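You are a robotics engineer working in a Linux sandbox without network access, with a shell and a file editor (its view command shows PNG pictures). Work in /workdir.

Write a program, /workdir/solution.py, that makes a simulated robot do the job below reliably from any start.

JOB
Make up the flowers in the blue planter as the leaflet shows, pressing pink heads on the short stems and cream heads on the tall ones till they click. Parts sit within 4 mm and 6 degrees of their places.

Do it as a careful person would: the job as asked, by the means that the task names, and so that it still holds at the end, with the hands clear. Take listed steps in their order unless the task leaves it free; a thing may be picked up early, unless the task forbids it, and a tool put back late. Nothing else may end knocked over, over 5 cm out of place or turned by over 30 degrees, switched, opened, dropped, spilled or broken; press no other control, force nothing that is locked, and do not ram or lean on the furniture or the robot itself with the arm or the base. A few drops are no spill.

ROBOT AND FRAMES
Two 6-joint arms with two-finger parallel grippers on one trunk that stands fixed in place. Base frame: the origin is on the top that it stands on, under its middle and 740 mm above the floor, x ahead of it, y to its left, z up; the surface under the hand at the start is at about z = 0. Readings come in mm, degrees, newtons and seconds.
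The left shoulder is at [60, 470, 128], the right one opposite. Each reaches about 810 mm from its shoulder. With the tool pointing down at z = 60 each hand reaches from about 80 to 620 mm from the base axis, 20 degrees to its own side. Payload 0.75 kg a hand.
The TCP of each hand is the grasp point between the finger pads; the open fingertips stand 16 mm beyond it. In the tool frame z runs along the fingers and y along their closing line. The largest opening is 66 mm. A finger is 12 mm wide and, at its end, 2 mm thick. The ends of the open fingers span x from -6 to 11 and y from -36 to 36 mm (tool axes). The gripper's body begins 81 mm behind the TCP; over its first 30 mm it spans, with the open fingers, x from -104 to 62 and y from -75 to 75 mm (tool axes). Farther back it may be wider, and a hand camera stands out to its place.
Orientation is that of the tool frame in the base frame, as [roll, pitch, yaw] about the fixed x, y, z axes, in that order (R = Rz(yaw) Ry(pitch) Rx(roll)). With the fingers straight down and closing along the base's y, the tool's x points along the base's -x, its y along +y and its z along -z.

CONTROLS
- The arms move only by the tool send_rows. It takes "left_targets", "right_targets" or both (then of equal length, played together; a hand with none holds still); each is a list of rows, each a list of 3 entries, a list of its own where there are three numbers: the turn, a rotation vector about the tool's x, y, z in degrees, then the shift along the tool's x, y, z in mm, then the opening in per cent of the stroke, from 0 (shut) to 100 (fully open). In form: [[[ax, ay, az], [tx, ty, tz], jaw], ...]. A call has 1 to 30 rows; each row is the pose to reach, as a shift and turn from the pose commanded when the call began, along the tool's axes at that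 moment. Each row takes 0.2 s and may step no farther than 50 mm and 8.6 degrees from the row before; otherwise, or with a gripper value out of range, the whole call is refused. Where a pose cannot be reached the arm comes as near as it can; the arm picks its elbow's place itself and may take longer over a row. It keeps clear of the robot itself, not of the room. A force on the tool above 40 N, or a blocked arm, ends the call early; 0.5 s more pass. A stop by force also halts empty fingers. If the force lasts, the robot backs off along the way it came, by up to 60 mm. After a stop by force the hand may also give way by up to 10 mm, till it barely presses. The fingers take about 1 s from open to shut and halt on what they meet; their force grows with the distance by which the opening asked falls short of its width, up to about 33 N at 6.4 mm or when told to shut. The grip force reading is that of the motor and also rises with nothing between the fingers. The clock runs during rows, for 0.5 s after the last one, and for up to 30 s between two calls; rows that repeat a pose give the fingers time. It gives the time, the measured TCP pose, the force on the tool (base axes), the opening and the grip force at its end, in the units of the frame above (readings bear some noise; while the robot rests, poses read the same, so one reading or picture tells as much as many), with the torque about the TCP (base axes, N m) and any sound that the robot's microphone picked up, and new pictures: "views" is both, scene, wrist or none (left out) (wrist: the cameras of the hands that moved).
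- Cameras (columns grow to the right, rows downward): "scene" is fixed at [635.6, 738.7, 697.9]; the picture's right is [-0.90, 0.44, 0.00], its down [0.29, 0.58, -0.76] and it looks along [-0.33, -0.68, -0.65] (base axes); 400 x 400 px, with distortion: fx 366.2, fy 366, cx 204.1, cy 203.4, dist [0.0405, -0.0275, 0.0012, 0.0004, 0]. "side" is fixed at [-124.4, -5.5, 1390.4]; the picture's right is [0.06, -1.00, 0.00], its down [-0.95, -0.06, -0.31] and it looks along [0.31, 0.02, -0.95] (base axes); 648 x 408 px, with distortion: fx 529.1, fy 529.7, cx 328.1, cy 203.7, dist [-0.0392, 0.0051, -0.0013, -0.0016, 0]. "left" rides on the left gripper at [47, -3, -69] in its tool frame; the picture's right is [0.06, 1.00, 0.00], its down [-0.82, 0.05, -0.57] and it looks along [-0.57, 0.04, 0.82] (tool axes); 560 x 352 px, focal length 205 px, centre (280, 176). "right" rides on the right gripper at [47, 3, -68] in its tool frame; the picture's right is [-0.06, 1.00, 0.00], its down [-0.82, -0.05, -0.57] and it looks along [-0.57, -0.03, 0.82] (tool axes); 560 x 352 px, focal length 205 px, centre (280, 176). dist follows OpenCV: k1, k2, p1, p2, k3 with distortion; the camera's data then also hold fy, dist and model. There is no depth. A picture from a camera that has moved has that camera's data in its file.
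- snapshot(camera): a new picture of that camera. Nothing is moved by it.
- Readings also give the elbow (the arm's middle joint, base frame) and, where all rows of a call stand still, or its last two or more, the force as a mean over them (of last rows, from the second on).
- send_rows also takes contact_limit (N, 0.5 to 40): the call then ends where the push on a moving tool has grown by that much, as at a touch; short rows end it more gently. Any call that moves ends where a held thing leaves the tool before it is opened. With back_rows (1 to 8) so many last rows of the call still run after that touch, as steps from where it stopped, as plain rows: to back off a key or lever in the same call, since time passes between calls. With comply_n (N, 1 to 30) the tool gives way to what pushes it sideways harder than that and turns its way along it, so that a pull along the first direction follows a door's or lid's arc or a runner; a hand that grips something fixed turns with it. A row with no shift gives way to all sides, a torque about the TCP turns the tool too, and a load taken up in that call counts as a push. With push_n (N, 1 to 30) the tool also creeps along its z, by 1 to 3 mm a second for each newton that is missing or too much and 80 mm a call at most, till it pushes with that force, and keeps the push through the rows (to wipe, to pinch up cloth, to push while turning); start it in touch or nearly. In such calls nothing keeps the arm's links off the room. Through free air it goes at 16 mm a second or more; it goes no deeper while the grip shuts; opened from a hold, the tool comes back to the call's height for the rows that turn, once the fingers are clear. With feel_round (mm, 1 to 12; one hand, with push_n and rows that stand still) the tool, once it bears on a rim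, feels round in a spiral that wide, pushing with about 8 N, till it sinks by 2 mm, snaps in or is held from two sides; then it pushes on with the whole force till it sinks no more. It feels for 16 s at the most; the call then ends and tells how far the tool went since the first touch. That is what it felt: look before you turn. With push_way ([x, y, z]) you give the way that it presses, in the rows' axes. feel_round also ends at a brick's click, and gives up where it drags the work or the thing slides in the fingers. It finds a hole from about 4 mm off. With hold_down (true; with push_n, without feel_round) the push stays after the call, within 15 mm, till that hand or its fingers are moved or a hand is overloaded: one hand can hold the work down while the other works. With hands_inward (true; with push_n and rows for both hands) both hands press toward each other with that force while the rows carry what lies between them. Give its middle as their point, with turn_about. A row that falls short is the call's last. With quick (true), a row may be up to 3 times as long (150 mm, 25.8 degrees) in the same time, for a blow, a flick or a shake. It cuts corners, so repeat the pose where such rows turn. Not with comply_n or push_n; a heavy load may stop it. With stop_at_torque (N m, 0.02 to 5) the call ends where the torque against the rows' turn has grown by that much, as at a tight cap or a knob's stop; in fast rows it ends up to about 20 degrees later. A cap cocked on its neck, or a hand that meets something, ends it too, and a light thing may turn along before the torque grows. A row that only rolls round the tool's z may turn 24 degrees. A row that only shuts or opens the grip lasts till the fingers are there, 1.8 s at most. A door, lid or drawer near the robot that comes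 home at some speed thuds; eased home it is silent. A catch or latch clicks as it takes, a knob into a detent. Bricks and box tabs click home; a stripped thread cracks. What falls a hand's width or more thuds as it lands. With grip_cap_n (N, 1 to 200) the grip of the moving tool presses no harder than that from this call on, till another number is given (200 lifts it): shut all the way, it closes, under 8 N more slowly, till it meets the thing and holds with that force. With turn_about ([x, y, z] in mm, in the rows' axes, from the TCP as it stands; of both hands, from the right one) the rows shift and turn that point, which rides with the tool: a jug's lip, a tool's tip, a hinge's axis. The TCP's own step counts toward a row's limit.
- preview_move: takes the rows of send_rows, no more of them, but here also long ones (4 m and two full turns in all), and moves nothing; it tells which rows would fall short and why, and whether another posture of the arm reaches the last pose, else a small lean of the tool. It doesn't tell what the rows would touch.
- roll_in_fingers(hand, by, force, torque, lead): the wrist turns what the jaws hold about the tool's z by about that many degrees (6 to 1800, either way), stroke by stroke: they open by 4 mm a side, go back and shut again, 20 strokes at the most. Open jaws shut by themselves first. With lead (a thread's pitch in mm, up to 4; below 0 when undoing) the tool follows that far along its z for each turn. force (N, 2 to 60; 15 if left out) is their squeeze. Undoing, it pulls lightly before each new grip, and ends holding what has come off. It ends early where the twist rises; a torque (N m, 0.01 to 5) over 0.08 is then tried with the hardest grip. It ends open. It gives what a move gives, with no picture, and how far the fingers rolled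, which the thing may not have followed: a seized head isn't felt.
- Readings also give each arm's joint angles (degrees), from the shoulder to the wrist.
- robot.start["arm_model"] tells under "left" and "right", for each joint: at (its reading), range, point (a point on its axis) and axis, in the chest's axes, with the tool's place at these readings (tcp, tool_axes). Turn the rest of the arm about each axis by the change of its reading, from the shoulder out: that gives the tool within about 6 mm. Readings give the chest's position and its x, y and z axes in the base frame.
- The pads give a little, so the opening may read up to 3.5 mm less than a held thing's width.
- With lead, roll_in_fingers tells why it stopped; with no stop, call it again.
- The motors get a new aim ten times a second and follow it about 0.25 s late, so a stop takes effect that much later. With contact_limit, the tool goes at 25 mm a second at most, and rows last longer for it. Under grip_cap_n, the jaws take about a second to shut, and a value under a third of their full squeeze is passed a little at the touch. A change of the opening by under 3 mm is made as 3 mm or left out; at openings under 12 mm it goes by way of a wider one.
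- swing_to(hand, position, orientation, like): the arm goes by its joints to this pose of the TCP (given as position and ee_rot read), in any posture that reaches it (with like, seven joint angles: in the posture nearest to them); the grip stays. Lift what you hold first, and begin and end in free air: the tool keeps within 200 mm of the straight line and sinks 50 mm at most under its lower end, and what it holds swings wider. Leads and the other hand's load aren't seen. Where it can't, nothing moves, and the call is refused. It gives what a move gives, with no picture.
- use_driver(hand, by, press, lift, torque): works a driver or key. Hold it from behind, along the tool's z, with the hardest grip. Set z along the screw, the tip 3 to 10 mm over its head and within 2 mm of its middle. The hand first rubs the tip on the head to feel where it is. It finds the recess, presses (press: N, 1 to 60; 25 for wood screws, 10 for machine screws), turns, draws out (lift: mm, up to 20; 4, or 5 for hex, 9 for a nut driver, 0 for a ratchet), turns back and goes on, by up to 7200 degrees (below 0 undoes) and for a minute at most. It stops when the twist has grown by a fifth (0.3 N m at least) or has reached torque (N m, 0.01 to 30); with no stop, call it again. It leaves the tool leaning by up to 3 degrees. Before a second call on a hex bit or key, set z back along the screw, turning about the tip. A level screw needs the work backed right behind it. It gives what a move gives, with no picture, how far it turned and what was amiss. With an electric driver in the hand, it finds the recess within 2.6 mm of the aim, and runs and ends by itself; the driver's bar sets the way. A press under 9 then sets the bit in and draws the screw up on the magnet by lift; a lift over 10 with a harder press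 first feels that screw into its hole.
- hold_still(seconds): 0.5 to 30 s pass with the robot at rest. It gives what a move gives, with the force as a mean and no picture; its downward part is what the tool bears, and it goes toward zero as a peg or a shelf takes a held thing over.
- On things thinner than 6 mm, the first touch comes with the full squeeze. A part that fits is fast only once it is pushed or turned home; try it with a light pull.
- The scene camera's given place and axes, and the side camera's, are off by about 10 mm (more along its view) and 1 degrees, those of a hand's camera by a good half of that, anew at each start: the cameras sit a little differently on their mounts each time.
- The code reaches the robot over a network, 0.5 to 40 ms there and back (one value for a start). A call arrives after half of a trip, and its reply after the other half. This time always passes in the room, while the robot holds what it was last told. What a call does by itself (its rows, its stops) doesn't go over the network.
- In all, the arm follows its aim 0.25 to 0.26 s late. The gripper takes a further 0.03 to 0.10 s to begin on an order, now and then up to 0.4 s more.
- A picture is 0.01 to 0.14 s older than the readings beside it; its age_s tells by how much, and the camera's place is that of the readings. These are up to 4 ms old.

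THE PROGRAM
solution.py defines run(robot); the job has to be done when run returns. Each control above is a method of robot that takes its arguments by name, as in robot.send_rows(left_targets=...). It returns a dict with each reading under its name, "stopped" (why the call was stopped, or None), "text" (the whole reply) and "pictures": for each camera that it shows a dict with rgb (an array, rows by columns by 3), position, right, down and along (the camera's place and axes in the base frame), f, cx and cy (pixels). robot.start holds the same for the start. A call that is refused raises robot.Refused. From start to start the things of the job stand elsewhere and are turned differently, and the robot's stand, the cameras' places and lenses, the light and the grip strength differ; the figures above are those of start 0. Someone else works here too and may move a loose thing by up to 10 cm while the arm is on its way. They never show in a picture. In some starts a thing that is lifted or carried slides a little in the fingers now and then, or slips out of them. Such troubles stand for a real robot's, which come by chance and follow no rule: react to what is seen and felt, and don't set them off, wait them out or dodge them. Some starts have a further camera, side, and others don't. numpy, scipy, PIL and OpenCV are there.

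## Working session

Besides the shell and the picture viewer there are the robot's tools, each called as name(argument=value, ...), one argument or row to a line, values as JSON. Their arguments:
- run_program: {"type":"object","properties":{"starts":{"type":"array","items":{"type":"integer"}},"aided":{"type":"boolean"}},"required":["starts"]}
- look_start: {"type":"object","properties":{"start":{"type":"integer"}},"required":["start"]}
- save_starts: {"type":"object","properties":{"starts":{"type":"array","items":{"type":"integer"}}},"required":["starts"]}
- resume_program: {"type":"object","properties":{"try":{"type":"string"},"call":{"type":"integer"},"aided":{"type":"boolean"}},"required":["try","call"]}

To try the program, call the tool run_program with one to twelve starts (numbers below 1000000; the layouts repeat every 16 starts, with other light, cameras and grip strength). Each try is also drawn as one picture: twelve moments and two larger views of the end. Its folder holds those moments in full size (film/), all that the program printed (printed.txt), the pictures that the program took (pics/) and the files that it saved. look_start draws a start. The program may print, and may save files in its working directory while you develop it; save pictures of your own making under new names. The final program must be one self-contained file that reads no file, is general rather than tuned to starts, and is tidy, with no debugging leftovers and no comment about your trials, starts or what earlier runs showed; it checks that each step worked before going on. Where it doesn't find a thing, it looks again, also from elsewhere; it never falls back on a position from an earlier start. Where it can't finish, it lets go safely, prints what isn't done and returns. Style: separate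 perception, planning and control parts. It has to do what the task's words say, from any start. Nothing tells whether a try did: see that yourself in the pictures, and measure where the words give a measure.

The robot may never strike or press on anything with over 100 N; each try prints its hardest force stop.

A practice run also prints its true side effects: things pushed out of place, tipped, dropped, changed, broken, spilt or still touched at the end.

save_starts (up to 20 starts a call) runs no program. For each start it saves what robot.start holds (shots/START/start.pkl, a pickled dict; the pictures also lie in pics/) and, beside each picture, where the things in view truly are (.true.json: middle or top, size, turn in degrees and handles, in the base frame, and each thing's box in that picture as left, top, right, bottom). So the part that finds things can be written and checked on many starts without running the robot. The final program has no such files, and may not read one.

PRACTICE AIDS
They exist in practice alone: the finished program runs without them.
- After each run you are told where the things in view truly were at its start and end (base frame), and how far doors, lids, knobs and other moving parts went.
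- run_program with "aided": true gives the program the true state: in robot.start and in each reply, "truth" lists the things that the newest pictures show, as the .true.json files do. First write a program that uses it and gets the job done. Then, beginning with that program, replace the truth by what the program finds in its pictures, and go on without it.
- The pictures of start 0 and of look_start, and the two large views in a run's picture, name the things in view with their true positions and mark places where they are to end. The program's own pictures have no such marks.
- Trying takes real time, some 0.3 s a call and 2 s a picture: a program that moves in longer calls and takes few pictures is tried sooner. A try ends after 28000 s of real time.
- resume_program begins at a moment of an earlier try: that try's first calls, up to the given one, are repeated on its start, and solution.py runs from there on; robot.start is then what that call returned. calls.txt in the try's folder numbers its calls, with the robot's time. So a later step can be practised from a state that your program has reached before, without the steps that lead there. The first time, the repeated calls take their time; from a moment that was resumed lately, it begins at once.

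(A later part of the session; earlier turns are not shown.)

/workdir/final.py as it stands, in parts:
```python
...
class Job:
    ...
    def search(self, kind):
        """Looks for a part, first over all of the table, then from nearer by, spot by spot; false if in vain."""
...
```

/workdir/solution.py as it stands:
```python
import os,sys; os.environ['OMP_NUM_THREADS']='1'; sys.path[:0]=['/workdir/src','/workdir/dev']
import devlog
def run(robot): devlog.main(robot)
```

View /workdir/v/a.png

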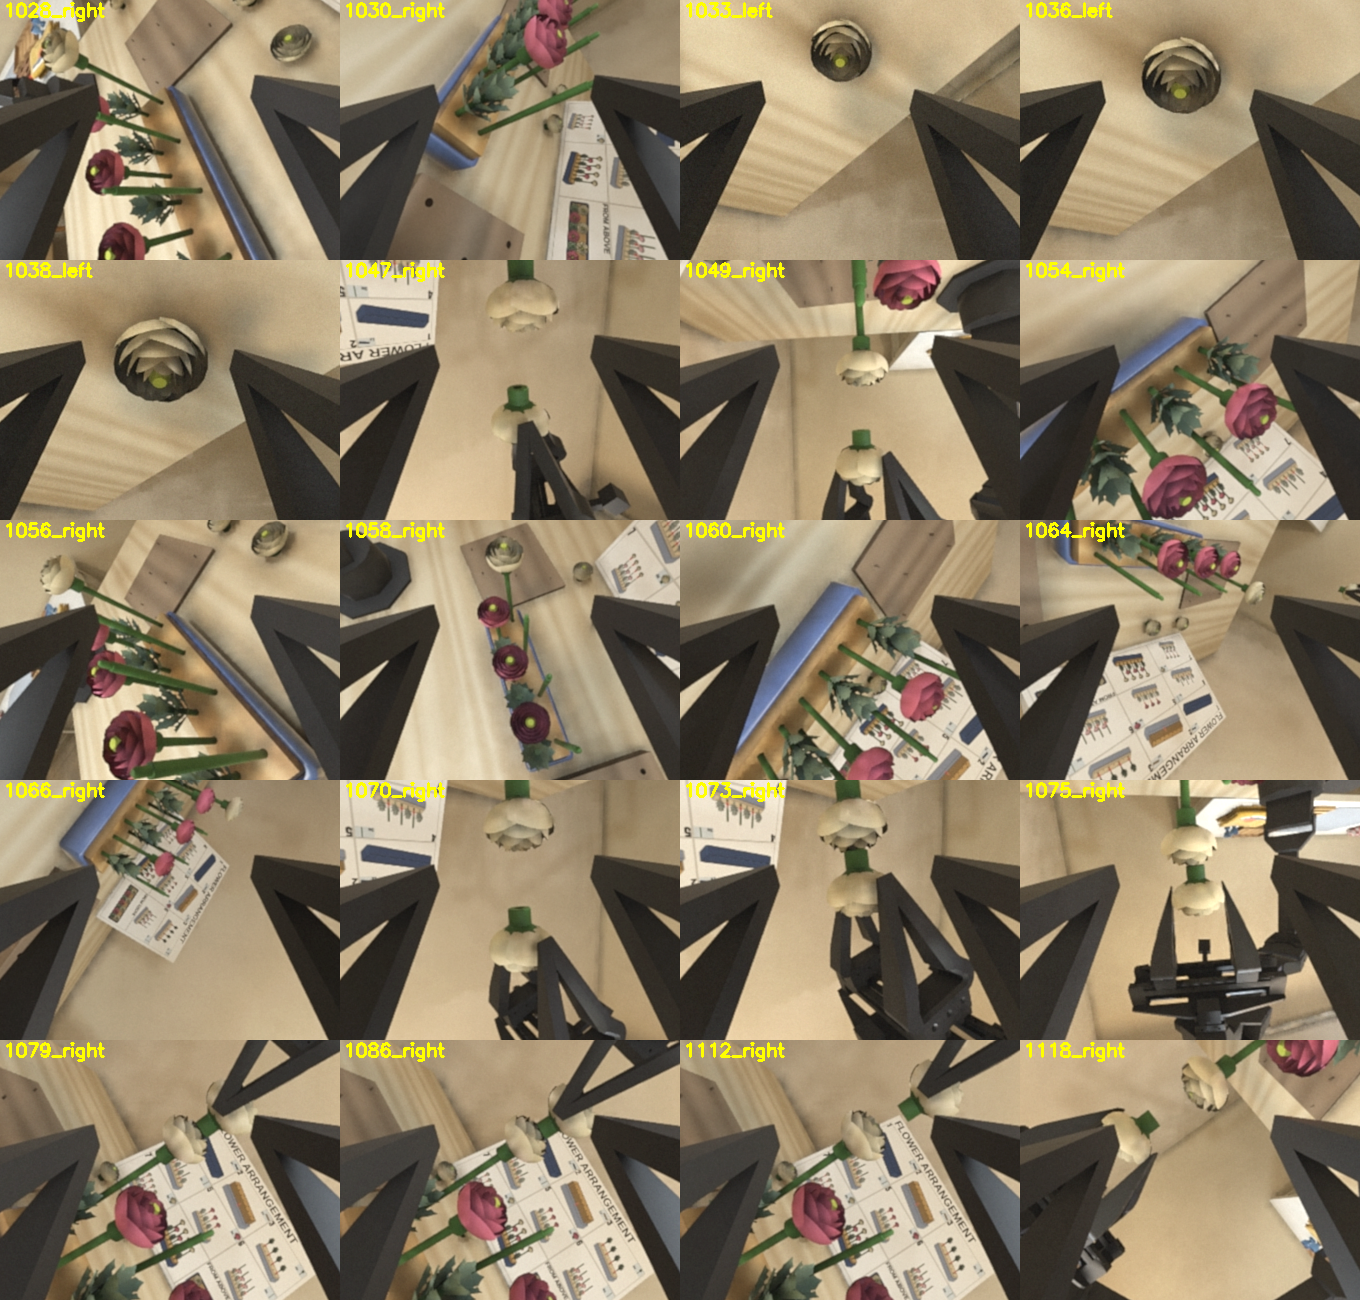

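```bash
cd /workdir; for r in 049_start90009 049_start90004; do echo == $r; grep -E " shows |SETBACK|STEP|INSPECT|TRUTH|table at|calib" runs/$r/out.txt | cut -c1-110 | awk '{printf "%s | ", $0} /STEP/{print ""}' | cut -c1-900 | sed 's/t=[0-9]* cpu=[0-9]* mb=[0-9]*//'; done
```

```text
== 049_start90009
78 table at 5.99 | 78 STEP block None  | 
94 SETBACK the block is not in the fingers | 119 SETBACK the block is not where it was | 150 SETBACK the block has slipped in the fingers | 184 shows block 0.88 158 [-2.1 -0.5 -3.3] | 184 STEP sprig 0  | 
225 shows sprig 0.97 14 [ 0.35 -0.46 -0.  ] | 225 STEP sprig 2  | 
270 shows sprig 0.97 12 [ 0.87 -0.46 -0.  ] | 270 STEP sprig 4  | 
311 shows sprig 1 9 [ 0.5  -0.23 -0.  ] | 311 STEP sprig 6  | 
363 SETBACK the sprig did not go into its hole | 397 shows sprig 0.92 12 [ 1.1 -1.  -0. ] | 397 STEP short stem 1  | 
443 shows short stem 0.97 74 [-0.4 -0.7 -1.5] | 443 STEP short stem 3  | 
494 shows short stem 0.92 68 [ 0.1  -0.51 -0.24] | 494 STEP short stem 5  | 
551 shows short stem 0.89 127 [-0.19 -0.29 -0.77] | 551 STEP pink head 1  | 
606 shows pink head 0.93 91 [ 0.6 -0.2 -2.5] | 606 STEP pink head 3  | 
660 shows pink head 0.81 90 [ 0.5 -0.3 -2.6] | 660 STEP pink head 5  | 
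729 shows pink head 0.75 82 [-0.3 -0.4 -2. ] | 729 STEP tall stem 7  | 
776 shows tall stem 0.91 31 [ 0.06 -0.03  0.  ] | 776 STEP tall stem 8  | 
848 SETBACK the tall stem did not go into its hole | 890 shows tall stem 0.95 113 [ 0.3 -1.2 -2.3] | 890 STEP tall stem 9  | 
932 shows tall stem 0.96 111 [-0.2 -0.1 -2.6] | 932 STEP tall stem 10  | 
988 SETBACK the tall stem did not go into its hole | 1021 SETBACK the tall stem did not go into its hole | 1055 shows tall stem 0.93 94 [ 0.5 -1.9  0. ] | 1055 STEP cream head 7  | 
1077 SETBACK the cream head has slipped in the fingers | 1124 shows cream head 0.51 97 [-0.7  1.8 -1.5] | 1124 STEP cream head 8  | 
1174 shows cream head 0.77 94 [-1.8 -1.3 -1.3] | 1174 STEP cream head 9  | 
1230 shows cream head 0.82 92 [-1.4  0.6 -2. ] | 1230 STEP cream head 10  | 
1308 shows cream head 0.77 118 [ 0.14  0.08 -0.91] | 1310 STEP inspect  | 
1319 shows block 0.95 44 [-0.5  1.4 -1.5] | 1319 shows block 0.34 113 [-2.  -3.4 -3. ] | 1319 shows block 0.89 48 [-1.7 -0.  -0.6] | 1319 shows sprig 0.87 4 [-0.48 -0.14 -0.  ] | 1319 shows sprig 0.77 6 [ 0.24 -0.37 -0.  ] | 1319 shows sprig 0 0 [0. 0. 0.] | 1319 shows sprig 0.66 6 [-0.55 -0.13 -0.  ] | 1319 shows sprig 0.64 6 [ 0.7 -1.7 -0. ] | 1319 shows sprig 0 0 [0. 0. 0.] | 1319 shows sprig 0 0 [0. 0. 0.] | 1319 shows sprig 0.75 7 [ 0.3 -2.4 -0. ] | 1319 shows sprig 0.5 6 [-0.26  0.06 -0.  ] | 1319 shows sprig 0 0 [0. 0. 0.] | 1319 shows sprig 0.29 7 [-0.2 -1.9 -0. ] | 1319 shows sprig 1 3 [-1.1  0.3 -0. ] | 1319 shows short stem 0.88 15 [-0.18 -0.07  0.  ] | 1319 shows short stem 0.94 36 [ 0.53 -0.99 -0.  ] | 1319 shows short stem 0 0 [0. 0. 0.] | 1319 shows short stem 0.25 4 [ 0.78  0.18 -0.  ] | 1319 shows short stem 0.95 40 [ 0.6 -2.3 -0. ] | 1319 shows short stem 0.36 4 [-0.63 
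== 049_start90004
78 table at 3.55 | 78 STEP block None  | 
157 shows block 0.4 133 [-0.4 -0.8 -2. ] | 162 shows block 0.68 163 [-1.3 -1.5 -3.9] | 162 STEP sprig 0  | 
204 shows sprig 0.99 9 [ 0.36 -0.42 -0.  ] | 204 STEP sprig 2  | 
252 shows sprig 0 0 [0. 0. 0.] | 254 shows sprig 0.98 11 [0.17 0.02 0.  ] | 254 STEP sprig 4  | 
302 shows sprig 0.97 12 [ 0.19  0.27 -0.  ] | 302 STEP sprig 6  | 
374 shows sprig 0.94 12 [-0.75  0.65 -0.  ] | 374 STEP short stem 1  | 
414 shows short stem 0.75 28 [ 0.95  0.51 -0.08] | 414 STEP short stem 3  | 
456 shows short stem 0.96 74 [ 1.1  0.2 -1.5] | 456 STEP short stem 5  | 
499 shows short stem 0.9 74 [-0.48 -0.57 -0.05] | 499 STEP pink head 1  | 
508 SETBACK the pink head is not where it was | 580 shows pink head 0.9 73 [-0.7 -0.2 -1.5] | 580 STEP pink head 3  | 
633 shows pink head 0.82 64 [-0.6 -0.9 -3.1] | 633 STEP pink head 5  | 
705 shows pink head 0.82 113 [ 0.2  0.5 -2. ] | 705 STEP tall stem 7  | 
734 SETBACK the tall stem has slipped in the fingers | 747 SETBACK the tall stem has slipped in the fingers | 784 SETBACK the tall stem did not go into its hole | 799 SETBACK the tall stem has slipped in the fingers | 848 SETBACK the tall stem has slipped in the fingers | 886 shows tall stem 0.83 12 [ 0.68 -0.68 -0.  ] | 886 STEP tall stem 8  | 
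926 shows tall stem 0.9 23 [-0.11  0.2   0.  ] | 926 STEP tall stem 9  | 
966 shows tall stem 0.72 156 [-0.5  -0.55 -0.12] | 966 STEP tall stem 10  | 
1012 shows tall stem 0.82 115 [-0.3  2.  -0.1] | 1012 STEP cream head 7  | 
1067 SETBACK the cream head missed its stem | 1114 shows cream head 0.78 48 [ 0.6 -1.2 -2.4] | 1114 STEP cream head 8  | 
1170 shows cream head 0.83 64 [-1.5 -1.3 -2.6] | 1170 STEP cream head 9  | 
1218 SETBACK the cream head missed its stem | 1270 shows cream head 0.73 93 [-3.5  3.1 -2.8] | 1270 STEP cream head 10  | 
1319 shows cream head 0.86 117 [ 0.2  0.3 -2.5] | 1321 STEP inspect  | 
1332 shows block 0.71 48 [2.3 0.9 0.4] | 1332 shows block 0.63 66 [-0.2  1.3 -1.4] | 1332 shows block 0.86 50 [-0.6 -1.4 -1.2] | 1332 shows sprig 0 3 [ 0.44  0.16 -0.  ] | 1332 shows sprig 1 8 [ 0.42 -0.43 -0.  ] | 1332 shows sprig 0 0 [0. 0. 0.] | 1332 shows sprig 1 2 [ 1.9  0.5 -0. ] | 1332 shows sprig 1 9 [-0.41  0.55 -0.  ] | 1332 shows sprig 0 0 [0. 0. 0.] | 1332 shows sprig 0 0 [0. 0. 0.] | 1332 shows sprig 1 9 [-0.6  1.2 -0. ] | 1332 shows sprig 0.84 1 [-0.23 -0.01 -0.  ] | 1332 shows sprig 0 0 [0. 0. 0.] | 1332 shows sprig 0.81 12 [-0.4  1.7 -0. ] | 1332 shows sprig 0 0 [0. 0. 0.] | 1332 shows short stem 0.89 12 [ 2.4  0.8 -0. ] | 1332 shows short stem 1 40 [-0.52  0.53 -0.  ] | 1332 shows short stem 1 2 [ 0.44  0.02 -0.  ] | 1332 shows short stem 0.03 5 [ 0.3   0.07 -0.  ] | 1332 shows short stem 1 46 [-0.7  1.2  0. ] | 1332 shows short stem 0.84 8 [ 0.46  0.02 -0.  ] | 1332 sho
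```

```bash
cd /workdir/dev; cat > t77.py <<'E'
import glob,re,numpy as np
np.set_printoptions(precision=1,suppress=True)
for f in sorted(glob.glob('/workdir/runs/03[2-9]*/out.txt')+glob.glob('/workdir/runs/04*/out.txt')):
    L=open(f).read().split('\n'); t=[l.split()[-1] for l in L if 'table at' in l]
    insp=next((int(l.split()[0]) for l in L if 'STEP inspect' in l),10**9)
    H=[(float(l.split()[4]),*map(float,re.search(r'\[(.*)\]',l).group(1).split())) for l in L if re.search(r' shows \w+ head',l) and int(l.split()[0])<=insp and int(l.split()[5])>=8]
    C=[float(re.search(r'\[(.*?)\]',l).group(1).split()[2]) for l in L if ' confirm block' in l][:3]
    if t and len(H)>4: H=np.array(H); print(f.split('/')[-2],'table',t[0],'confirm z',round(sum(C),1),'heads n',len(H),'min agr',H[:,0].min(),'mean shift',H[:,1:].mean(0),'max',np.abs(H[:,1:]).max(0))
E
python t77.py; cat ../src/c_calib.py
```

```text
032_start17 table 2.37 confirm z -4.2 heads n 7 min agr 0.79 mean shift [-0.3  1.2 -0.6] max [1.7 2.3 1.7]
032_start24 table 2.54 confirm z -0.9 heads n 7 min agr 0.8 mean shift [ 0.2  0.3 -0.5] max [1.9 3.2 1.3]
032_start25 table 3.97 confirm z -3.0 heads n 7 min agr 0.74 mean shift [-0.4  0.2 -0.8] max [1.4 1.4 1.6]
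032_start26 table 3.67 confirm z -5.6 heads n 7 min agr 0.67 mean shift [-0.1  1.8 -0.4] max [1.4 3.6 0.9]
032_start27 table -1.7 confirm z -3.7 heads n 7 min agr 0.76 mean shift [-0.3  0.8  1. ] max [1.5 2.  1.6]
032_start28 table 0.48 confirm z -4.7 heads n 7 min agr 0.76 mean shift [-1.   0.6 -1.1] max [3.1 3.1 2.1]
034_start32 table 3.72 confirm z -5.4 heads n 6 min agr 0.76 mean shift [-1.   1.1 -0.8] max [2.9 3.4 1.4]
034_start34 table 0.5 confirm z -2.1 heads n 7 min agr 0.69 mean shift [-0.9  0.1 -0.1] max [2.3 2.9 0.4]
034_start40 table 2.16 confirm z -2.8 heads n 6 min agr 0.78 mean shift [-0.2  1.6 -0.3] max [1.7 3.5 1.1]
034_start43 table -2.21 confirm z -4.2 heads n 7 min agr 0.79 mean shift [0.5 1.  0.7] max [2.2 3.2 1. ]
035_start32 table 4.18 confirm z -4.1 heads n 7 min agr 0.62 mean shift [-1.5  1.2 -0.5] max [3.1 2.9 1. ]
035_start39 table 2.48 confirm z -3.0 heads n 7 min agr 0.78 mean shift [-0.   0.1 -0.9] max [1.9 3.3 2. ]
035_start40 table 2.75 confirm z -2.8 heads n 6 min agr 0.42 mean shift [-0.6  1.5 -0.9] max [2.1 2.3 1.3]
035_start45 table 1.63 confirm z -2.0 heads n 7 min agr 0.75 mean shift [-0.4  1.2 -0.1] max [1.9 2.6 0.9]
035_start61 table 2.06 confirm z -1.9 heads n 7 min agr 0.8 mean shift [ 0.2  0.1 -1.8] max [1.  1.2 2.4]
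039_start5009 table 3.1 confirm z -5.8 heads n 7 min agr 0.63 mean shift [ 0.6  0.3 -0. ] max [1.3 2.3 1.8]
039_start5014 table 2.97 confirm z -2.3 heads n 7 min agr 0.69 mean shift [-0.2  0.7 -1.1] max [1.7 1.9 2.4]
039_start5019 table -1.43 confirm z -3.4 heads n 7 min agr 0.73 mean shift [-0.2  0.8  0.4] max [0.9 2.4 0.9]
039_start5020 table -0.66 confirm z -3.0 heads n 7 min agr 0.82 mean shift [-1.2  0.8 -0.1] max [2.8 3.  0.5]
039_start70005 table 2.07 confirm z -2.2 heads n 7 min agr 0.77 mean shift [-0.4  0.6  0.6] max [2.1 2.  1.1]
040_start5009 table 3.29 confirm z -4.5 heads n 15 min agr 0.2 mean shift [-2.3  1.  -0.2] max [3.6 2.8 1.6]
040_start5020 table -0.47 confirm z -2.5 heads n 152 min agr 0.73 mean shift [-0.5  0.5 -0.1] max [3.1 3.  2.8]
040_start5023 table 2.59 confirm z -1.9 heads n 22 min agr 0.69 mean shift [-0.3  0.  -0.3] max [1.8 4.1 0.7]
040_start70005 table 2.13 confirm z -4.0 heads n 27 min agr 0.55 mean shift [-0.4  0.3 -0.2] max [3.6 2.9 1.3]
041_start5011 table 1.93 confirm z -3.0 heads n 7 min agr 0.81 mean shift [-0.9  2.2 -0.7] max [1.4 2.9 1.2]
041_start5012 table 2.19 confirm z -3.1 heads n 7 min agr 0.76 mean shift [-0.7  0.4 -0.5] max [3.  3.1 1.3]
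041_start5020 table -0.51 confirm z -2.6 heads n 7 min agr 0.79 mean shift [-0.8  0.5 -0.9] max [2.7 2.6 1.2]
041_start5021 table 3 confirm z -2.0 heads n 77 min agr 0.7 mean shift [ 0.1 -0.2 -0.6] max [1.3 1.8 2. ]
041_start5022 table -0.3 confirm z -11.6 heads n 8 min agr 0.38 mean shift [-1.1  1.2 -1.4] max [3.8 2.6 1.9]
041_start5023 table 3.11 confirm z -3.9 heads n 7 min agr 0.64 mean shift [-0.7 -0.  -0.1] max [1.9 2.  0.6]
049_start90004 table 3.55 confirm z -1.3 heads n 7 min agr 0.73 mean shift [-0.8  0.  -2.4] max [3.5 3.1 3.1]
049_start90009 table 5.99 confirm z -6.9 heads n 7 min agr 0.51 mean shift [-0.4  0.  -1.8] max [1.8 1.8 2.6]
from b_parts import *
# ======================================================================================
# Perception: cameras and their calibration
# ======================================================================================


class View:
    """A picture of a hand camera with the readings that go with it."""

    def __init__(self, models, hand, reply):
        picture = reply['pictures'][hand]
        self.models, self.model, self.hand = models, models[hand], hand
        self.openings = {name: reply[name + '_width'] for name in SIDE}
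        self.joints = {name: read_joints(reply, name) for name in SIDE}
        self.rgb = np.ascontiguousarray(picture['rgb'])
        self.focal = float(picture['f'])
        self.centre = np.array([picture['cx'], picture['cy']], float) - 0.5
        self.height, self.width = self.rgb.shape[:2]
        self.cache = {}
        self.update()

    def update(self):
        self.tool = self.model.tool(self.joints[self.hand])
        self.camera = self.tool @ self.model.mount

    @property
    def eye(self):
        return self.camera[:3, 3]

    def project(self, points):
        """Pixels and depths of points in the base frame."""
        local = (np.asarray(points, float) - self.eye) @ self.camera[:3, :3]
        depth = local[..., 2]
        return self.centre + self.focal * local[..., :2] / np.maximum(depth, 1e-3)[..., None], depth

    def local_rays(self, pixels):
        flat = (np.asarray(pixels, float) - self.centre) / self.focal
        return np.concatenate([flat, np.ones_like(flat[..., :1])], -1)

    def rays(self, pixels):
        return unit(self.local_rays(pixels) @ self.camera[:3, :3].T)


def meet(eyes, rays):
    """The point nearest to several rays."""
    across = np.eye(3) - rays[..., :, None] * rays[..., None, :]
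    return np.linalg.solve(across.sum(-3) + 1e-9 * np.eye(3), (across @ eyes[..., None]).sum(-3))[..., 0]


def features(view):
    if 'features' not in view.cache:
        grey = cv2.cvtColor(view.rgb, cv2.COLOR_RGB2GRAY)
        sift = cv2.SIFT_create(nfeatures=900, contrastThreshold=0.012, enable_precise_upscale=True)
        points, words = sift.detectAndCompute(grey, None)
        if words is None:
            points, words = [], np.zeros((0, 128), np.float32)
        pixels = np.array([p.pt for p in points]).reshape(-1, 2)
        view.cache['features'] = pixels, np.sqrt(words / np.maximum(words.sum(1, keepdims=True), 1))
    return view.cache['features']


def match(a, b):
    """Index pairs of features that are each other's clear best match."""
    (pixels_a, words_a), (pixels_b, words_b) = features(a), features(b)
    if min(len(words_a), len(words_b)) < 3:
        return np.zeros((0, 2), int)
    alike = words_a @ words_b.T
    best = alike.argmax(1)
    apart = 1 - np.partition(alike, -2, axis=1)[:, -2:]
    good = (apart[:, 1] < 0.62 * apart[:, 0]) & (alike.argmax(0)[best] == np.arange(len(best)))
    on_fingers = (a.hand == b.hand) & (norm(pixels_a - pixels_b[best]) < 6)
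    return np.c_[np.arange(len(best)), best][good & ~on_fingers]


class Calibration:
    """Fits both arms' errors so that features seen in several pictures agree on where they are."""

    def __init__(self, models, views):
        self.models, self.views = models, views
        self.spread = np.tile(ArmModel.SPREAD, len(models))
        counts = [len(features(v)[0]) for v in views]
        first = np.r_[0, np.cumsum(counts)]
        self.owner = np.repeat(np.arange(len(views)), counts)
        self.local = np.vstack([v.local_rays(features(v)[0]) for v in views])
        self.pairs = np.vstack([match(views[i], views[j]) + first[[i, j]]
                                for i, j in itertools.combinations(range(len(views)), 2)])
        self.points, self.miss = np.zeros((0, 3)), np.inf

    def cameras(self, x):
        for model, errors in zip(self.models, np.split(x * self.spread, len(self.models))):
            model.set_errors(errors)
        for view in self.views:
            view.update()
        return np.array([v.camera for v in self.views])

    def nudged_cameras(self, x):
        nudged = [self.cameras(x + step) for step in 1e-3 * np.eye(len(x))]
        return nudged, self.cameras(x)

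    def pair_misses(self, cameras):
        """How many pixels each matched pair lies off its epipolar plane."""
        rays = unit(np.einsum('nij,nj->ni', cameras[self.owner, :3, :3], self.local))
        a, b = self.pairs.T
        base = unit(cameras[self.owner[a], :3, 3] - cameras[self.owner[b], :3, 3])
        plane_a, plane_b = np.cross(base, rays[a]), np.cross(base, rays[b])
        return self.views[0].focal * (plane_a * rays[b]).sum(1) / np.hypot(norm(plane_a), norm(plane_b) + 0.02)

    def fit_pairs(self):
        x = np.zeros(len(self.spread))
        for scale in (10, 8, 5, 3, 2, 1.2, 0.8, 0.6):
            nudged, cameras = self.nudged_cameras(x)
            miss = self.pair_misses(cameras)
            slope = np.stack([(self.pair_misses(c) - miss) / 1e-3 for c in nudged], 1)
            weight = 1 / (1 + (miss / scale) ** 2) ** 2 / (2 * scale) ** 2
            x -= np.linalg.solve(slope.T @ (slope * weight[:, None]) + np.eye(len(x)), slope.T @ (weight * miss) + x)
        return x, np.abs(self.pair_misses(self.cameras(x))) < 1.0

    def tracks(self, good, cameras):
        """Chains the good pairs into tracks; gives their features, each one's track, and the points."""
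        links = self.pairs[good]
        label = np.arange(len(self.owner))
        for _ in range(8):
            low = label[links].min(1)
            np.minimum.at(label, links[:, 0], low)
            np.minimum.at(label, links[:, 1], low)
        seen, track, points = [], [], []
        for name in np.flatnonzero(np.bincount(label) >= 3):
            members = np.flatnonzero(label == name)
            at = cameras[self.owner[members]]
            rays = unit(np.einsum('nij,nj->ni', at[:, :3, :3], self.local[members]))
            point = meet(at[:, :3, 3], rays)
            toward = point - at[:, :3, 3]
            near = (norm(unit(toward) - rays) < 0.012) & (norm(toward) > 60) & (norm(toward) < 1200)
            if near.sum() >= 3 and (rays[near] @ rays[near].T).min() < np.cos(10 * DEG):
                seen += list(members[near])
                track += [len(points)] * near.sum()
                points.append(point)
        return np.array(seen, int), np.array(track, int), np.array(points)

    def fit(self):
        """Runs the fit; true if enough features agree."""
        x, good = self.fit_pairs()
        seen, track, points = self.tracks(good, self.cameras(x))
        if len(points) < 60:
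            return False

        def misses(cameras, places):
            at = cameras[self.owner[seen]]
            local = np.einsum('nji,nj->ni', at[:, :3, :3], places[track] - at[:, :3, 3])
            return self.views[0].focal * (local[:, :2] / local[:, 2:] - self.local[seen, :2])

        for _ in range(5):
            nudged, cameras = self.nudged_cameras(x)
            miss = misses(cameras, points)
            weight = (1 / np.sqrt(1 + (norm(miss) / 0.5) ** 2) / 0.8)[:, None, None]
            by_x = weight * np.stack([(misses(c, points) - miss) / 1e-3 for c in nudged], -1)
            by_point = weight * np.stack([(misses(cameras, points + 0.01 * e) - miss) / 0.01 for e in np.eye(3)], -1)
            pulled = weight * miss[..., None]
            own = np.zeros((len(points), 3, 4 + len(x)))
            np.add.at(own, track, np.swapaxes(by_point, 1, 2) @ np.concatenate([by_point, pulled, by_x], -1))
            solved = np.linalg.solve(own[..., :3] + 1e-6 * np.eye(3), own[..., 3:])
            flat = by_x.reshape(-1, len(x))
            taken = np.einsum('nki,nkj->ij', own[..., 4:], solved)
            step = -np.linalg.solve(flat.T @ flat - taken[:, 1:] + np.eye(len(x)),
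                                    flat.T @ pulled.ravel() - taken[:, 0] + x)
            x += step
            points -= solved[..., 0] + solved[..., 1:] @ step
        miss = norm(misses(self.cameras(x), points))
        self.points = points[np.bincount(track, miss) / np.bincount(track) < 0.7]
        self.miss = float(np.median(miss))
        return self.miss < 1.0
```

```bash
cd /workdir && cp bak/cand_v4.py solution.py && wc -l src/*.py && cat src/e_find.py
```

```text
   297 src/a_geom.py
   130 src/b_parts.py
   171 src/c_calib.py
   206 src/d_fit.py
   404 src/e_find.py
   213 src/f_room.py
   437 src/g_plan.py
   223 src/h_arm.py
   179 src/i_rig.py
   397 src/j_skills.py
   283 src/k_job.py
  2940 total
from d_fit import *
# ======================================================================================
# Perception: finding the parts
# ======================================================================================

LEAST_AGREEMENT = 0.35


def open_mask(view):
    """One where neither the fingers nor an arm are in the camera's way, else zero."""
    mask = clear_mask(view).astype(np.uint8)
    for hand, model in view.models.items():
        centres, radii = model.balls(view.joints[hand], view.openings[hand])
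        first = HAND_BALLS if hand == view.hand else 0
        for pixel, depth, radius in zip(*view.project(centres[first:]), radii[first:]):
            if depth > radius and np.abs(pixel).max() < 2000:
                size = 1.1 * radius * view.focal / depth * np.sqrt(norm(view.local_rays(pixel)))
                cv2.circle(mask, pixel.astype(int), int(size + 2), 0, -1)
    return mask


class Evidence:
    """Tells for points in space by how many pictures a colour is borne out there, less those that deny it."""

    NEUTRAL, SCALE = 70, 200.0

    def __init__(self, views):
        self.views, self.maps = views, {}
        for view in views:
            mask = open_mask(view)
            for colour in ('stalk', 'leaf', 'pink', 'cream', 'oak', 'blue'):
                amount = (self.SCALE * COLOURS[colour](*tints(view))).astype(np.uint8)
                self.maps.setdefault(colour, []).append(np.where(mask, amount, np.uint8(self.NEUTRAL)))
            view.cache.pop('tints')

    def support(self, colour, points, slack=0, shown=None):
        """slack widens the colour by so many pixels; shown(eye) tells which points a camera can see."""
        flat = np.zeros(((points.size // 1500 + 1) * 500, 3), np.float32)
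        flat[:points.size // 3] = points.reshape(-1, 3)
        total = np.zeros(points.shape[:-1], np.float32)
        for view, image in zip(self.views, self.maps[colour]):
            if slack:
                image = cv2.dilate(image, np.ones((2 * slack + 1, 2 * slack + 1), np.uint8))
            x, y, depth = cv2.split(cv2.transform(flat.reshape(-1, 500, 3), inverse(view.camera)[:3]))
            scale = np.float32(view.focal) / np.maximum(depth, np.float32(1e-3))
            amount = cv2.remap(image, x * scale + np.float32(view.centre[0]), y * scale + np.float32(view.centre[1]),
                               cv2.INTER_LINEAR, borderValue=self.NEUTRAL)
            vote = (amount - np.float32(self.NEUTRAL)) * np.minimum(scale * 2.3, 1) ** 2 * (depth > 40)
            total += vote.ravel()[:total.size].reshape(total.shape) * (1 if shown is None else shown(view.eye))
        return total / self.SCALE

    def peaks(self, colour, low, high, least):
        """Points of a 3 mm lattice with at least this support."""
        coarse = lattice(low, high, 9.0).reshape(-1, 3)
        coarse = coarse[self.support(colour, coarse, 4) > least]
        fine = (coarse[:, None] + lattice([-3] * 3, [3] * 3, 3.0).reshape(-1, 3)).reshape(-1, 3)
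        return fine[self.support(colour, fine) > least]

    def denies(self, stem, stretches):
        """Whether a stem's line is seen not to be green in one of some stretches, each from and to a height."""
        heights = np.linspace(*np.transpose(stretches), 6)[..., None]
        return self.support('stalk', stem.at(heights), 1).mean(0).min() < -0.2

    def explain(self, thing):
        """Makes the pixels that a known thing covers count neither for nor against anything else."""
        for k, view in enumerate(self.views):
            for piece in SHAPES[thing.kind]:
                pixels, depth = view.project(carry(thing.frame, piece.corners))
                if depth.min() > 20:
                    hull = cv2.convexHull(pixels.astype(np.float32)).round().astype(np.int32)
                    for images in self.maps.values():
                        cv2.fillConvexPoly(images[k], hull, self.NEUTRAL)
                        cv2.polylines(images[k], [hull], True, self.NEUTRAL, 4)


def fit_thing(thing, views, reach, slack=1.0, screens=(), shapes=SHAPES):
    """Fits a loose thing to the views that see it best; slack scales how far it may be off."""
    def closeness(view):
        pixel, depth = view.project(thing.middle)
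        return (depth > 30) * sample(clear_mask(view), pixel[None, None])[0, 0] / norm(view.eye - thing.middle)

    spread = {'planter': [4, 4, 1, 0.2, 0.2, 2], 'block': [4, 4, 2, 1, 1, 2]}.get(thing.kind, [3, 3, 3, 4, 4, 0.1])
    above = -np.inf
    if thing.kind == 'planter':
        above = thing.at(35)[2]
    elif 'stem' in thing.kind and thing.axis[2] > 0.95:
        above = thing.at(55)[2]
    best = sorted(views, key=closeness, reverse=True)[:10]
    return Fit(shapes[thing.kind], thing.frame, best, slack * np.array(spread),
               (0, 0, LENGTH[thing.kind] / 2), thing.frame[:3, :3], above=above, screens=screens).run(reach)


def narrowing(stem, end, view, screens):
    """By how much (mm) a stem looks thinner at one end than a little farther along; NaN if that isn't seen."""
    way = np.sign(LENGTH[stem.kind] / 2 - end)
    rod = lathe([(end, STEM_RADIUS), (end + 26 * way, STEM_RADIUS)], 'green')
    for _, points, pixels, normals in outline(view, stem.frame, [rod], screens=screens, spacing=0.7):
        pixel_size = view.project(stem.at(end))[1] / view.focal
        miss, clearness = find_edges(view, 'green', pixels, normals, max(1.8 / pixel_size, 1.5))
        along = way * (carry(inverse(stem.frame), points)[:, 2] - end)
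        side = (points - stem.at(end)) @ unit(np.cross(stem.axis, view.eye - stem.at(end))) / STEM_RADIUS
        strips = [miss[(np.abs(along - middle) < half) & (sign * side > 0.9) & (clearness > 0.5)]
                  for middle, half in ((18, 5), (5, 3)) for sign in (1, -1)]
        if min(map(len, strips)) > 3 and abs(unit(view.eye - stem.at(end)) @ stem.axis) < 0.8:
            return pixel_size * np.array([np.median(strip) for strip in strips]) @ [1, 1, -1, -1]
    return np.nan


def refit_thing(thing, view, reach, screens):
    """Fits a loose thing to a picture from near by; a head or a lying stem may turn out to be another way round."""
    best = fit_thing(thing, [view], reach, 1.0, screens, RAISED_SHAPES)
    if 'stem' in thing.kind and thing.axis[2] < 0.95:
        stem, length = Thing(thing.kind, best.frame), LENGTH[thing.kind]
        foot, top = (narrowing(stem, end, view, screens) - (STEM_RADIUS - PEG_RADIUS) for end in (0, length))
        log('ends', foot, top)  # dev
        if np.nansum([foot, -top]) > 0.4:
            best.frame = upright_frame(stem.at(length), -stem.axis)
    if 'head' in thing.kind and best.evenness < 0.8:
        bowl, least = carry(best.frame, BOWL_HEIGHT * UP), max(best.evenness + 0.12, 0.68)
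        for axis in np.vstack([UP, -UP, sphere_directions(40)]):
            fit = fit_thing(Thing(thing.kind, upright_frame(bowl - BOWL_HEIGHT * axis, axis)), [view], 4, 1.5, screens,
                            RAISED_SHAPES)
            if fit.evenness > least:
                best, least = fit, fit.evenness
    return best


def fits_farther_along(fit):
    """Whether the block fits a picture better elsewhere along its length, where its sides would look the same."""
    def score(one):
        return one.agreement + 0.2 * max(one.end_seen(side * BLOCK_SIZE[0] / 2, 0) for side in (-1, 1))

    others = (fit_thing(Thing('block', fit.frame @ pose(slide * EX)), fit.views, 5, 1.0, fit.screens)
              for slide in np.r_[-104:-8:8, 16:105:8])
    return any(score(other) > score(fit) + 0.07 and len(other.hits) > len(fit.hits) / 2
               and norm(other.frame[:3, 3] - fit.frame[:3, 3]) > 9 for other in others)


def best_fit(kind, frames, views, reach, slack):
    """The thing as it fits best, starting from each of the frames, and how well it does."""
    if not frames:
        return None, 0
    fit = max((fit_thing(Thing(kind, frame), views, reach, slack) for frame in frames), key=lambda f: f.agreement)
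    return Thing(kind, fit.frame).settled(), fit.agreement


def box_frames(evidence, kind, low, high, foot, pitches):
    """Frames in which the planter or the block may stand at a level, going by the patch of its colour and size."""
    colour, size, level = ('blue', PLANTER_SIZE, 36) if kind == 'planter' else ('oak', BLOCK_SIZE, 46)
    spots = lattice([*low[:2], foot + level], [*high[:2], foot + level], 4.0)[:, :, 0]
    support = np.clip(evidence.support(colour, spots), -2, 2)
    found = []
    for angle in np.arange(0, 180, 4) * DEG:
        local = np.abs(lattice([-160, -160, 0], [160, 160, 0], 4.0)[:, :, 0] @ axis_turn(2, angle))
        outside = (local - size / 2)[..., :2].max(2)
        kernel = (outside < 0) - 0.6 * ((outside > 8) & (outside < 24))
        score = cv2.filter2D(support, -1, kernel / (outside < 0).sum(), borderType=cv2.BORDER_CONSTANT)
        found.append((score.max(), angle, spots.reshape(-1, 3)[score.argmax()] - level * UP))
    score, angle, centre = max(found, key=lambda entry: entry[0])
    return [pose(centre + shift * heading(angle), axis_turn(2, angle + flip) @ axis_turn(1, pitch * DEG))
            for shift in (0, -14, 14, -28, 28) for flip in (0, np.pi)[:1 + (kind == 'block')] for pitch in pitches
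            if score > 0.7]


def find_box(evidence, kind, low, high, seated):
    """The planter or the block, which unless seated may also rest on the planter's rim; None if there is none."""
    stands = [(PLANTER_FLOOR * seated, [0])]
    if kind == 'block' and not seated:
        stands += [(PLANTER_RIM, [0]), ((PLANTER_RIM + PLANTER_FLOOR) / 2, [-8, 8])]
    best, least = None, 0.25
    for stand in stands:
        frames = box_frames(evidence, kind, low, high, *stand) if least < 0.55 else []
        thing, agreement = best_fit(kind, frames, evidence.views, 10, 1.5)
        log('box', kind, stand, agreement, thing and thing.middle)  # dev
        if agreement > least:
            best, least = thing, agreement
    return best


def trace_line(evidence, point):
    """The green line through a point: a point on it, its direction, and its two ends from there."""
    ways = sphere_directions(700)
    way = ways[evidence.support('stalk', point + ways[:, None] * np.arange(-6, 43, 4)[:, None]).sum(1).argmax()]
    along = np.arange(-201, 202, 3.0)
    for _ in range(3):
        across = lattice([-4, -4, 0], [4, 4, 0], 2.0).reshape(-1, 3) @ turn_between(UP, way).T
        spots = point + along[:, None, None] * way + across
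        support = evidence.support('stalk', spots)
        summed = np.cumsum(support.max(1) - 0.3 * support[len(along) // 2].max())
        first, last = summed[:len(along) // 2].argmin() + 1, len(along) // 2 + summed[len(along) // 2:].argmax()
        spots, weight = spots[first:last + 1].reshape(-1, 3), np.maximum(support[first:last + 1].ravel(), 1e-3) ** 2
        ends = point + along[[first, last], None] * way
        if along[last] - along[first] < 30:
            break
        middle = np.average(spots, 0, weight)
        way = np.linalg.eigh(np.cov(spots.T, aweights=weight))[1][:, 2]
        point = middle + (point - middle) @ way * way
    return point, way, np.sort((ends - point) @ way)


def name_rod(evidence, point, way, ends):
    """What a green line is: a sprig, a stem or (None) neither."""
    if ends[1] - ends[0] < 40:
        return None, 0
    along = np.arange(-250, 251, 2.0)
    ring = 9 * heading(np.arange(6) * np.pi / 3) @ turn_between(UP, way).T
    line = point + along[:, None] * way
    stalk, leaves = evidence.support('stalk', line), np.median(evidence.support('leaf', line[:, None] + ring), 1)
    sprigs = []
    for sign in (1, -1):
        for foot in along[np.abs(along - ends[int(sign < 0)]) < 40]:
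            height = sign * (along - foot)
            leafy = leaves[(height > 80) & (height < 110)].mean()
            bare = stalk[(height > 0) & (height < BARE_STALK)].mean() - 0.3 * stalk[np.abs(height + 7) < 7].mean()
            sprigs.append((leafy + bare, leafy, upright_frame(point + foot * way, sign * way)))
    _, leafy, frame = max(sprigs, key=lambda entry: entry[0])
    if leafy > 0.3:
        return best_fit('sprig', [frame], evidence.views, 3, 1)
    bottom, top = sorted(point + ends[:, None] * way, key=lambda end: end[2])
    way, length = unit(top - bottom), ends[1] - ends[0]
    between = (LENGTH['short stem'] + LENGTH['tall stem']) / 2
    if way[2] > 0.95 and top[2] > 120:
        # The line may also seem to end where the pictures do.
        tall = Thing('tall stem', upright_frame(top - LENGTH['tall stem'] * way, way)).settled()
        if top[2] - 7 < between and evidence.denies(tall, [(152, 178)]):
            return best_fit('short stem', [upright_frame(top - LENGTH['short stem'] * way, way)], evidence.views, 4, 1)
        return best_fit(tall.kind, [tall.frame], evidence.views, 4, 1)
    if length > 100:
        kind = 'short stem' if length < between else 'tall stem'
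        frames = [upright_frame((top + bottom - sign * LENGTH[kind] * way) / 2, sign * way) for sign in (1, -1)]
        return best_fit(kind, frames, evidence.views, 4, 1)
    return None, 0


def name_head(evidence, point, heights):
    """The head that has the point on its axis at one of these heights; None if there is no bowl."""
    axes = np.vstack([UP, -UP, sphere_directions(150)])
    axes, feet = np.vstack([axes] * len(heights)), np.vstack([point - height * axes for height in heights])
    possible = (feet + 25 * axes)[:, 2] > 10
    if not possible.any():
        return None, 0
    axes, feet = axes[possible], feet[possible]
    centres = feet + 25 * axes
    green = (evidence.support('stalk', feet + 37 * axes, 1, lambda eye: (unit(eye - centres) * axes).sum(1) > 0.45)
             + evidence.support('stalk', feet + 5 * axes, 0, lambda eye: (unit(eye - centres) * axes).sum(1) < 0.35))
    rings = np.array([15 * heading(np.arange(8) * np.pi / 4) @ turn_between(UP, axis).T for axis in axes])
    pink, cream = (evidence.support(colour, centres[:, None] + rings).mean(1) for colour in ('pink', 'cream'))
    kind, bowl = ('pink head', pink) if pink.max() > 0.5 * max(cream.max(), 1) else ('cream head', cream)
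    score, frames = np.where(bowl > 0, green + bowl, -np.inf), []
    while len(frames) < 4 and score.max() > 0:
        best = score.argmax()
        frames.append(upright_frame(feet[best], axes[best]))
        score[(axes @ axes[best] > 0.9) & (norm(feet - feet[best]) < 20)] = -np.inf
    return best_fit(kind, frames, evidence.views, 4, 1.5)


def find_small_parts(evidence, low, high, allowed):
    """Sprigs, stems and heads in a box of space, the clearest first; allowed(points) rules places out."""
    things = []
    for colour, size, heights in (('stalk', 8, (36, 7)), ('pink', 25, (25,))):
        spots = evidence.peaks(colour, low, high, 0.9)
        spots = spots[allowed(spots) & ((colour == 'stalk') | (spots[:, 2] < 90))]
        for _ in range(40):
            support = evidence.support(colour, spots)
            spots, support = spots[support > 0.9], support[support > 0.9]
            if not len(spots):
                break
            spot, thing, agreement = spots[support.argmax()], None, 0
            if colour == 'stalk':
                thing, agreement = name_rod(evidence, *trace_line(evidence, spot))
            if agreement < LEAST_AGREEMENT and spot[2] < 110:
                near = norm(spots - spot) < size
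                thing, agreement = name_head(evidence, np.average(spots[near], 0, support[near] ** 4), heights)
            if agreement >= LEAST_AGREEMENT and not any(thing.same_as(other) for other in things):
                things.append(thing)
                evidence.explain(thing)
            spots = spots[norm(spots - spot) > 1.7 * size]
    return things


def between_pads(kind, frame):
    """A part's frame in the tool's, as shut fingers make it: centred and, unless it is round, squared up."""
    grip = carry(inverse(frame), GRIP_POINT) * UP
    if kind == 'block':
        square = turn_between(frame[:3, 1], EY * np.sign(frame[1, 1]))
    else:
        square = turn_between(frame[:3, 2], frame[:3, 2] * [1, 'head' in kind, 1])
    return pose(carry(frame, grip) * [1, 0, 1], square @ frame[:3, :3]) @ pose(-grip)


# How a held part may have slipped, the likeliest first: how unlikely that is, its swivel between the fingers
# (degrees), and its slides along itself and toward the fingertips (mm).
SLIPS = sorted((abs(angle) / 300 + abs(slide) / 120 + out / 100, angle, slide, out) for angle, slide, out in
               itertools.product((0, -9, 9, -20, 20, -34, 34, -50, 50), (0, -5, 5, -11, 11, -19, 19), (0, 7)))


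def find_held(held, hand, view, screens, by_foot):
    """Fits a held part, in its hand's tool frame, to the other hand's picture; None if that doesn't show it well.

    by_foot asks that the part's lower end be seen as well.
    """
    tool = view.models[hand].tool(view.joints[hand])
    need = by_foot * {'block': 0, 'head': 0.3}.get(family(held.kind), 0.65)
    spread, axes = [3, 3, 3, 1.5, 4, 1], np.eye(3)
    if 'head' in held.kind:
        # A bowl may sit askew in any way, but a picture only tells its turn about the line of sight.
        spread, axes = [3, 3, 3, 1.5, 1.5, 7], turn_between(UP, carry(inverse(tool), view.eye) - held.middle)
    best, best_score = None, 0.45
    for doubt, angle, slide, out in SLIPS:
        frame = (pose(GRIP_POINT + out * UP, axis_turn(1, angle * DEG)) @ pose(-GRIP_POINT)
                 @ held.frame @ pose(slide * (EX if held.kind == 'block' else UP)))
        fit = Fit(RAISED_SHAPES[held.kind], frame, [view], spread, carry(inverse(frame), GRIP_POINT) * UP, axes, tool,
                  screens=screens).run(5)
        score = fit.agreement * (1 - need * (1 - fit.end_seen(0))) * min(len(fit.hits) / 20, 1) - doubt
        if score > best_score:
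            best, best_score = fit, score
        if best_score > max(0.65 - 2 * doubt, 0.5):
            break
    return best


def find_base(base, seat, view, screens):
    """Fits the part that another is to go into or onto, near the seat; None if the picture doesn't show it there."""
    if 'stem' not in base.kind:
        fit = Fit(SHAPES[base.kind], base.frame, [view], [3, 3, 3, 0.4, 0.4, 1], seat, screens=screens,
                  above=base.at(LENGTH[base.kind] - 9)[2]).run(6)
        return fit if fit.agreement > 0.5 else None
    for rise in (0, -4, 4):
        fit = Fit(SHAPES[base.kind], shifted(base.frame, rise * UP), [view], [3, 3, 3, 1, 1, 0.1], seat,
                  above=carry(base.frame, seat)[2] - 40, screens=screens).run(6)
        if fit.agreement > 0.5 and fit.end_seen(seat[2]) > 0.6:
            return fit
    return None


def comes_along(stem, head, view, screens):
    """Whether a stem has come up with a head that was lifted: the gap is green, and the tip is not in its place."""
    top = LENGTH[stem.kind] * UP
    tip = carry(stem.frame, top)
    hanging = Fit(SHAPES[stem.kind], shifted(stem.frame, head.at(3) - tip), [view], [1.5, 1.5, 1, 0.1, 0.1, 0.1], top,
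                  above=tip[2] + 2, screens=head.solids()).run(3)
    standing = find_base(stem, top, view, screens + head.solids())
    log('comes along?', hanging.agreement, len(hanging.hits), standing and standing.frame[2, 3] - stem.frame[2, 3], 'gap', (head.at(0) - tip)[2])  # dev
    return hanging.agreement > 0.5 and (standing is None or abs(standing.frame[2, 3] - stem.frame[2, 3]) > 2.5)


def shows_part(view, part, screens):
    """Whether a picture shows a part where it is believed to be; None if it shows too little of that place."""
    fit = Fit(RAISED_SHAPES[part.kind], part.frame, [view], [2.5, 2.5, 2.5, 1, 1, 1], screens=screens).run(5)
    log('shows', part.kind, round(fit.agreement, 2), len(fit.hits), fit.moved[:3])  # dev
    show('fitted', (view, fit.frame, fit))  # dev
    return None if len(fit.hits) < 8 else bool(fit.agreement > 0.4)


class Gauge:
    """Where a held part's foot has to go, in its arm's own terms.

    Each picture shows both the foot and its seat, so that the errors of the camera's place cancel out;
    what the pictures tell across their lines of sight is put together.
    """

    def __init__(self, held, base, seat):
        self.part, self.base, self.seat = Thing(held.kind, held.frame), Thing(base.kind, base.frame), seat
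        self.foot, self.goal, self.last = held.at(0), carry(base.frame, seat), None
        self.doubt = (3 + 0.025 * norm(self.foot)) ** 2 * np.eye(3)

    @property
    def spread(self):
        """How far the goal may be off sideways."""
        return np.sqrt(np.linalg.eigvalsh(self.doubt[:2, :2])[1])

    def add(self, eye, part, base):
        """Takes in the fits of the part and of its base to one picture."""
        tool = part.carrier
        foot, axes = carry(tool, self.foot), tool[:3, :3]
        if self.last is not None:
            self.doubt += (0.1 + 0.015 * norm(foot - self.last)) ** 2 * np.eye(3)
        across = upright_frame(foot, foot - eye)[:3, :2].T
        news = across @ (foot - (tool @ part.frame)[:3, 3] + carry(base.frame, self.seat) - self.goal)
        noise = axes @ part.doubt_at(np.zeros(3)) @ axes.T + base.doubt_at(self.seat)
        noise = across @ noise @ across.T + np.diag([0.6, 0.15]) ** 2
        if news @ np.linalg.solve(across @ self.doubt @ across.T + noise, news) > 20:
            log('   surprise', news)  # dev
            self.doubt += 9 * np.eye(3)
        gain = self.doubt @ across.T @ np.linalg.inv(across @ self.doubt @ across.T + noise)
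        self.goal, self.doubt, self.last = self.goal + gain @ news, self.doubt - gain @ across @ self.doubt, foot
        self.part.frame, self.base.frame = part.frame, base.frame
        log('   goal', self.goal, 'change', gain @ news, 'sd', self.spread, 'tilt', (tool @ part.frame)[:2, 2] / DEG)  # dev

    def depth(self, tool):
        """How far below its seat the foot is."""
        return self.goal[2] - carry(tool, self.foot)[2]

    def aside(self, tool):
        """How far beside its seat the foot is."""
        return (carry(tool, self.foot) - self.goal) * [1, 1, 0]

    def over_seat(self, tool, height):
        """The tool pose that holds the part upright so high over its seat; a block also lines up with its base."""
        axes = (tool @ self.part.frame)[:3, :3]
        change = turn_between(axes[:, 2], UP)
        if self.part.kind == 'block':
            change = axis_turn(2, wrap(bearing(self.base.frame[:3, 0]) - bearing(change @ axes[:, 0]), np.pi)) @ change
        return pose(self.goal + height * UP, change @ tool[:3, :3]) @ pose(-self.foot)
```

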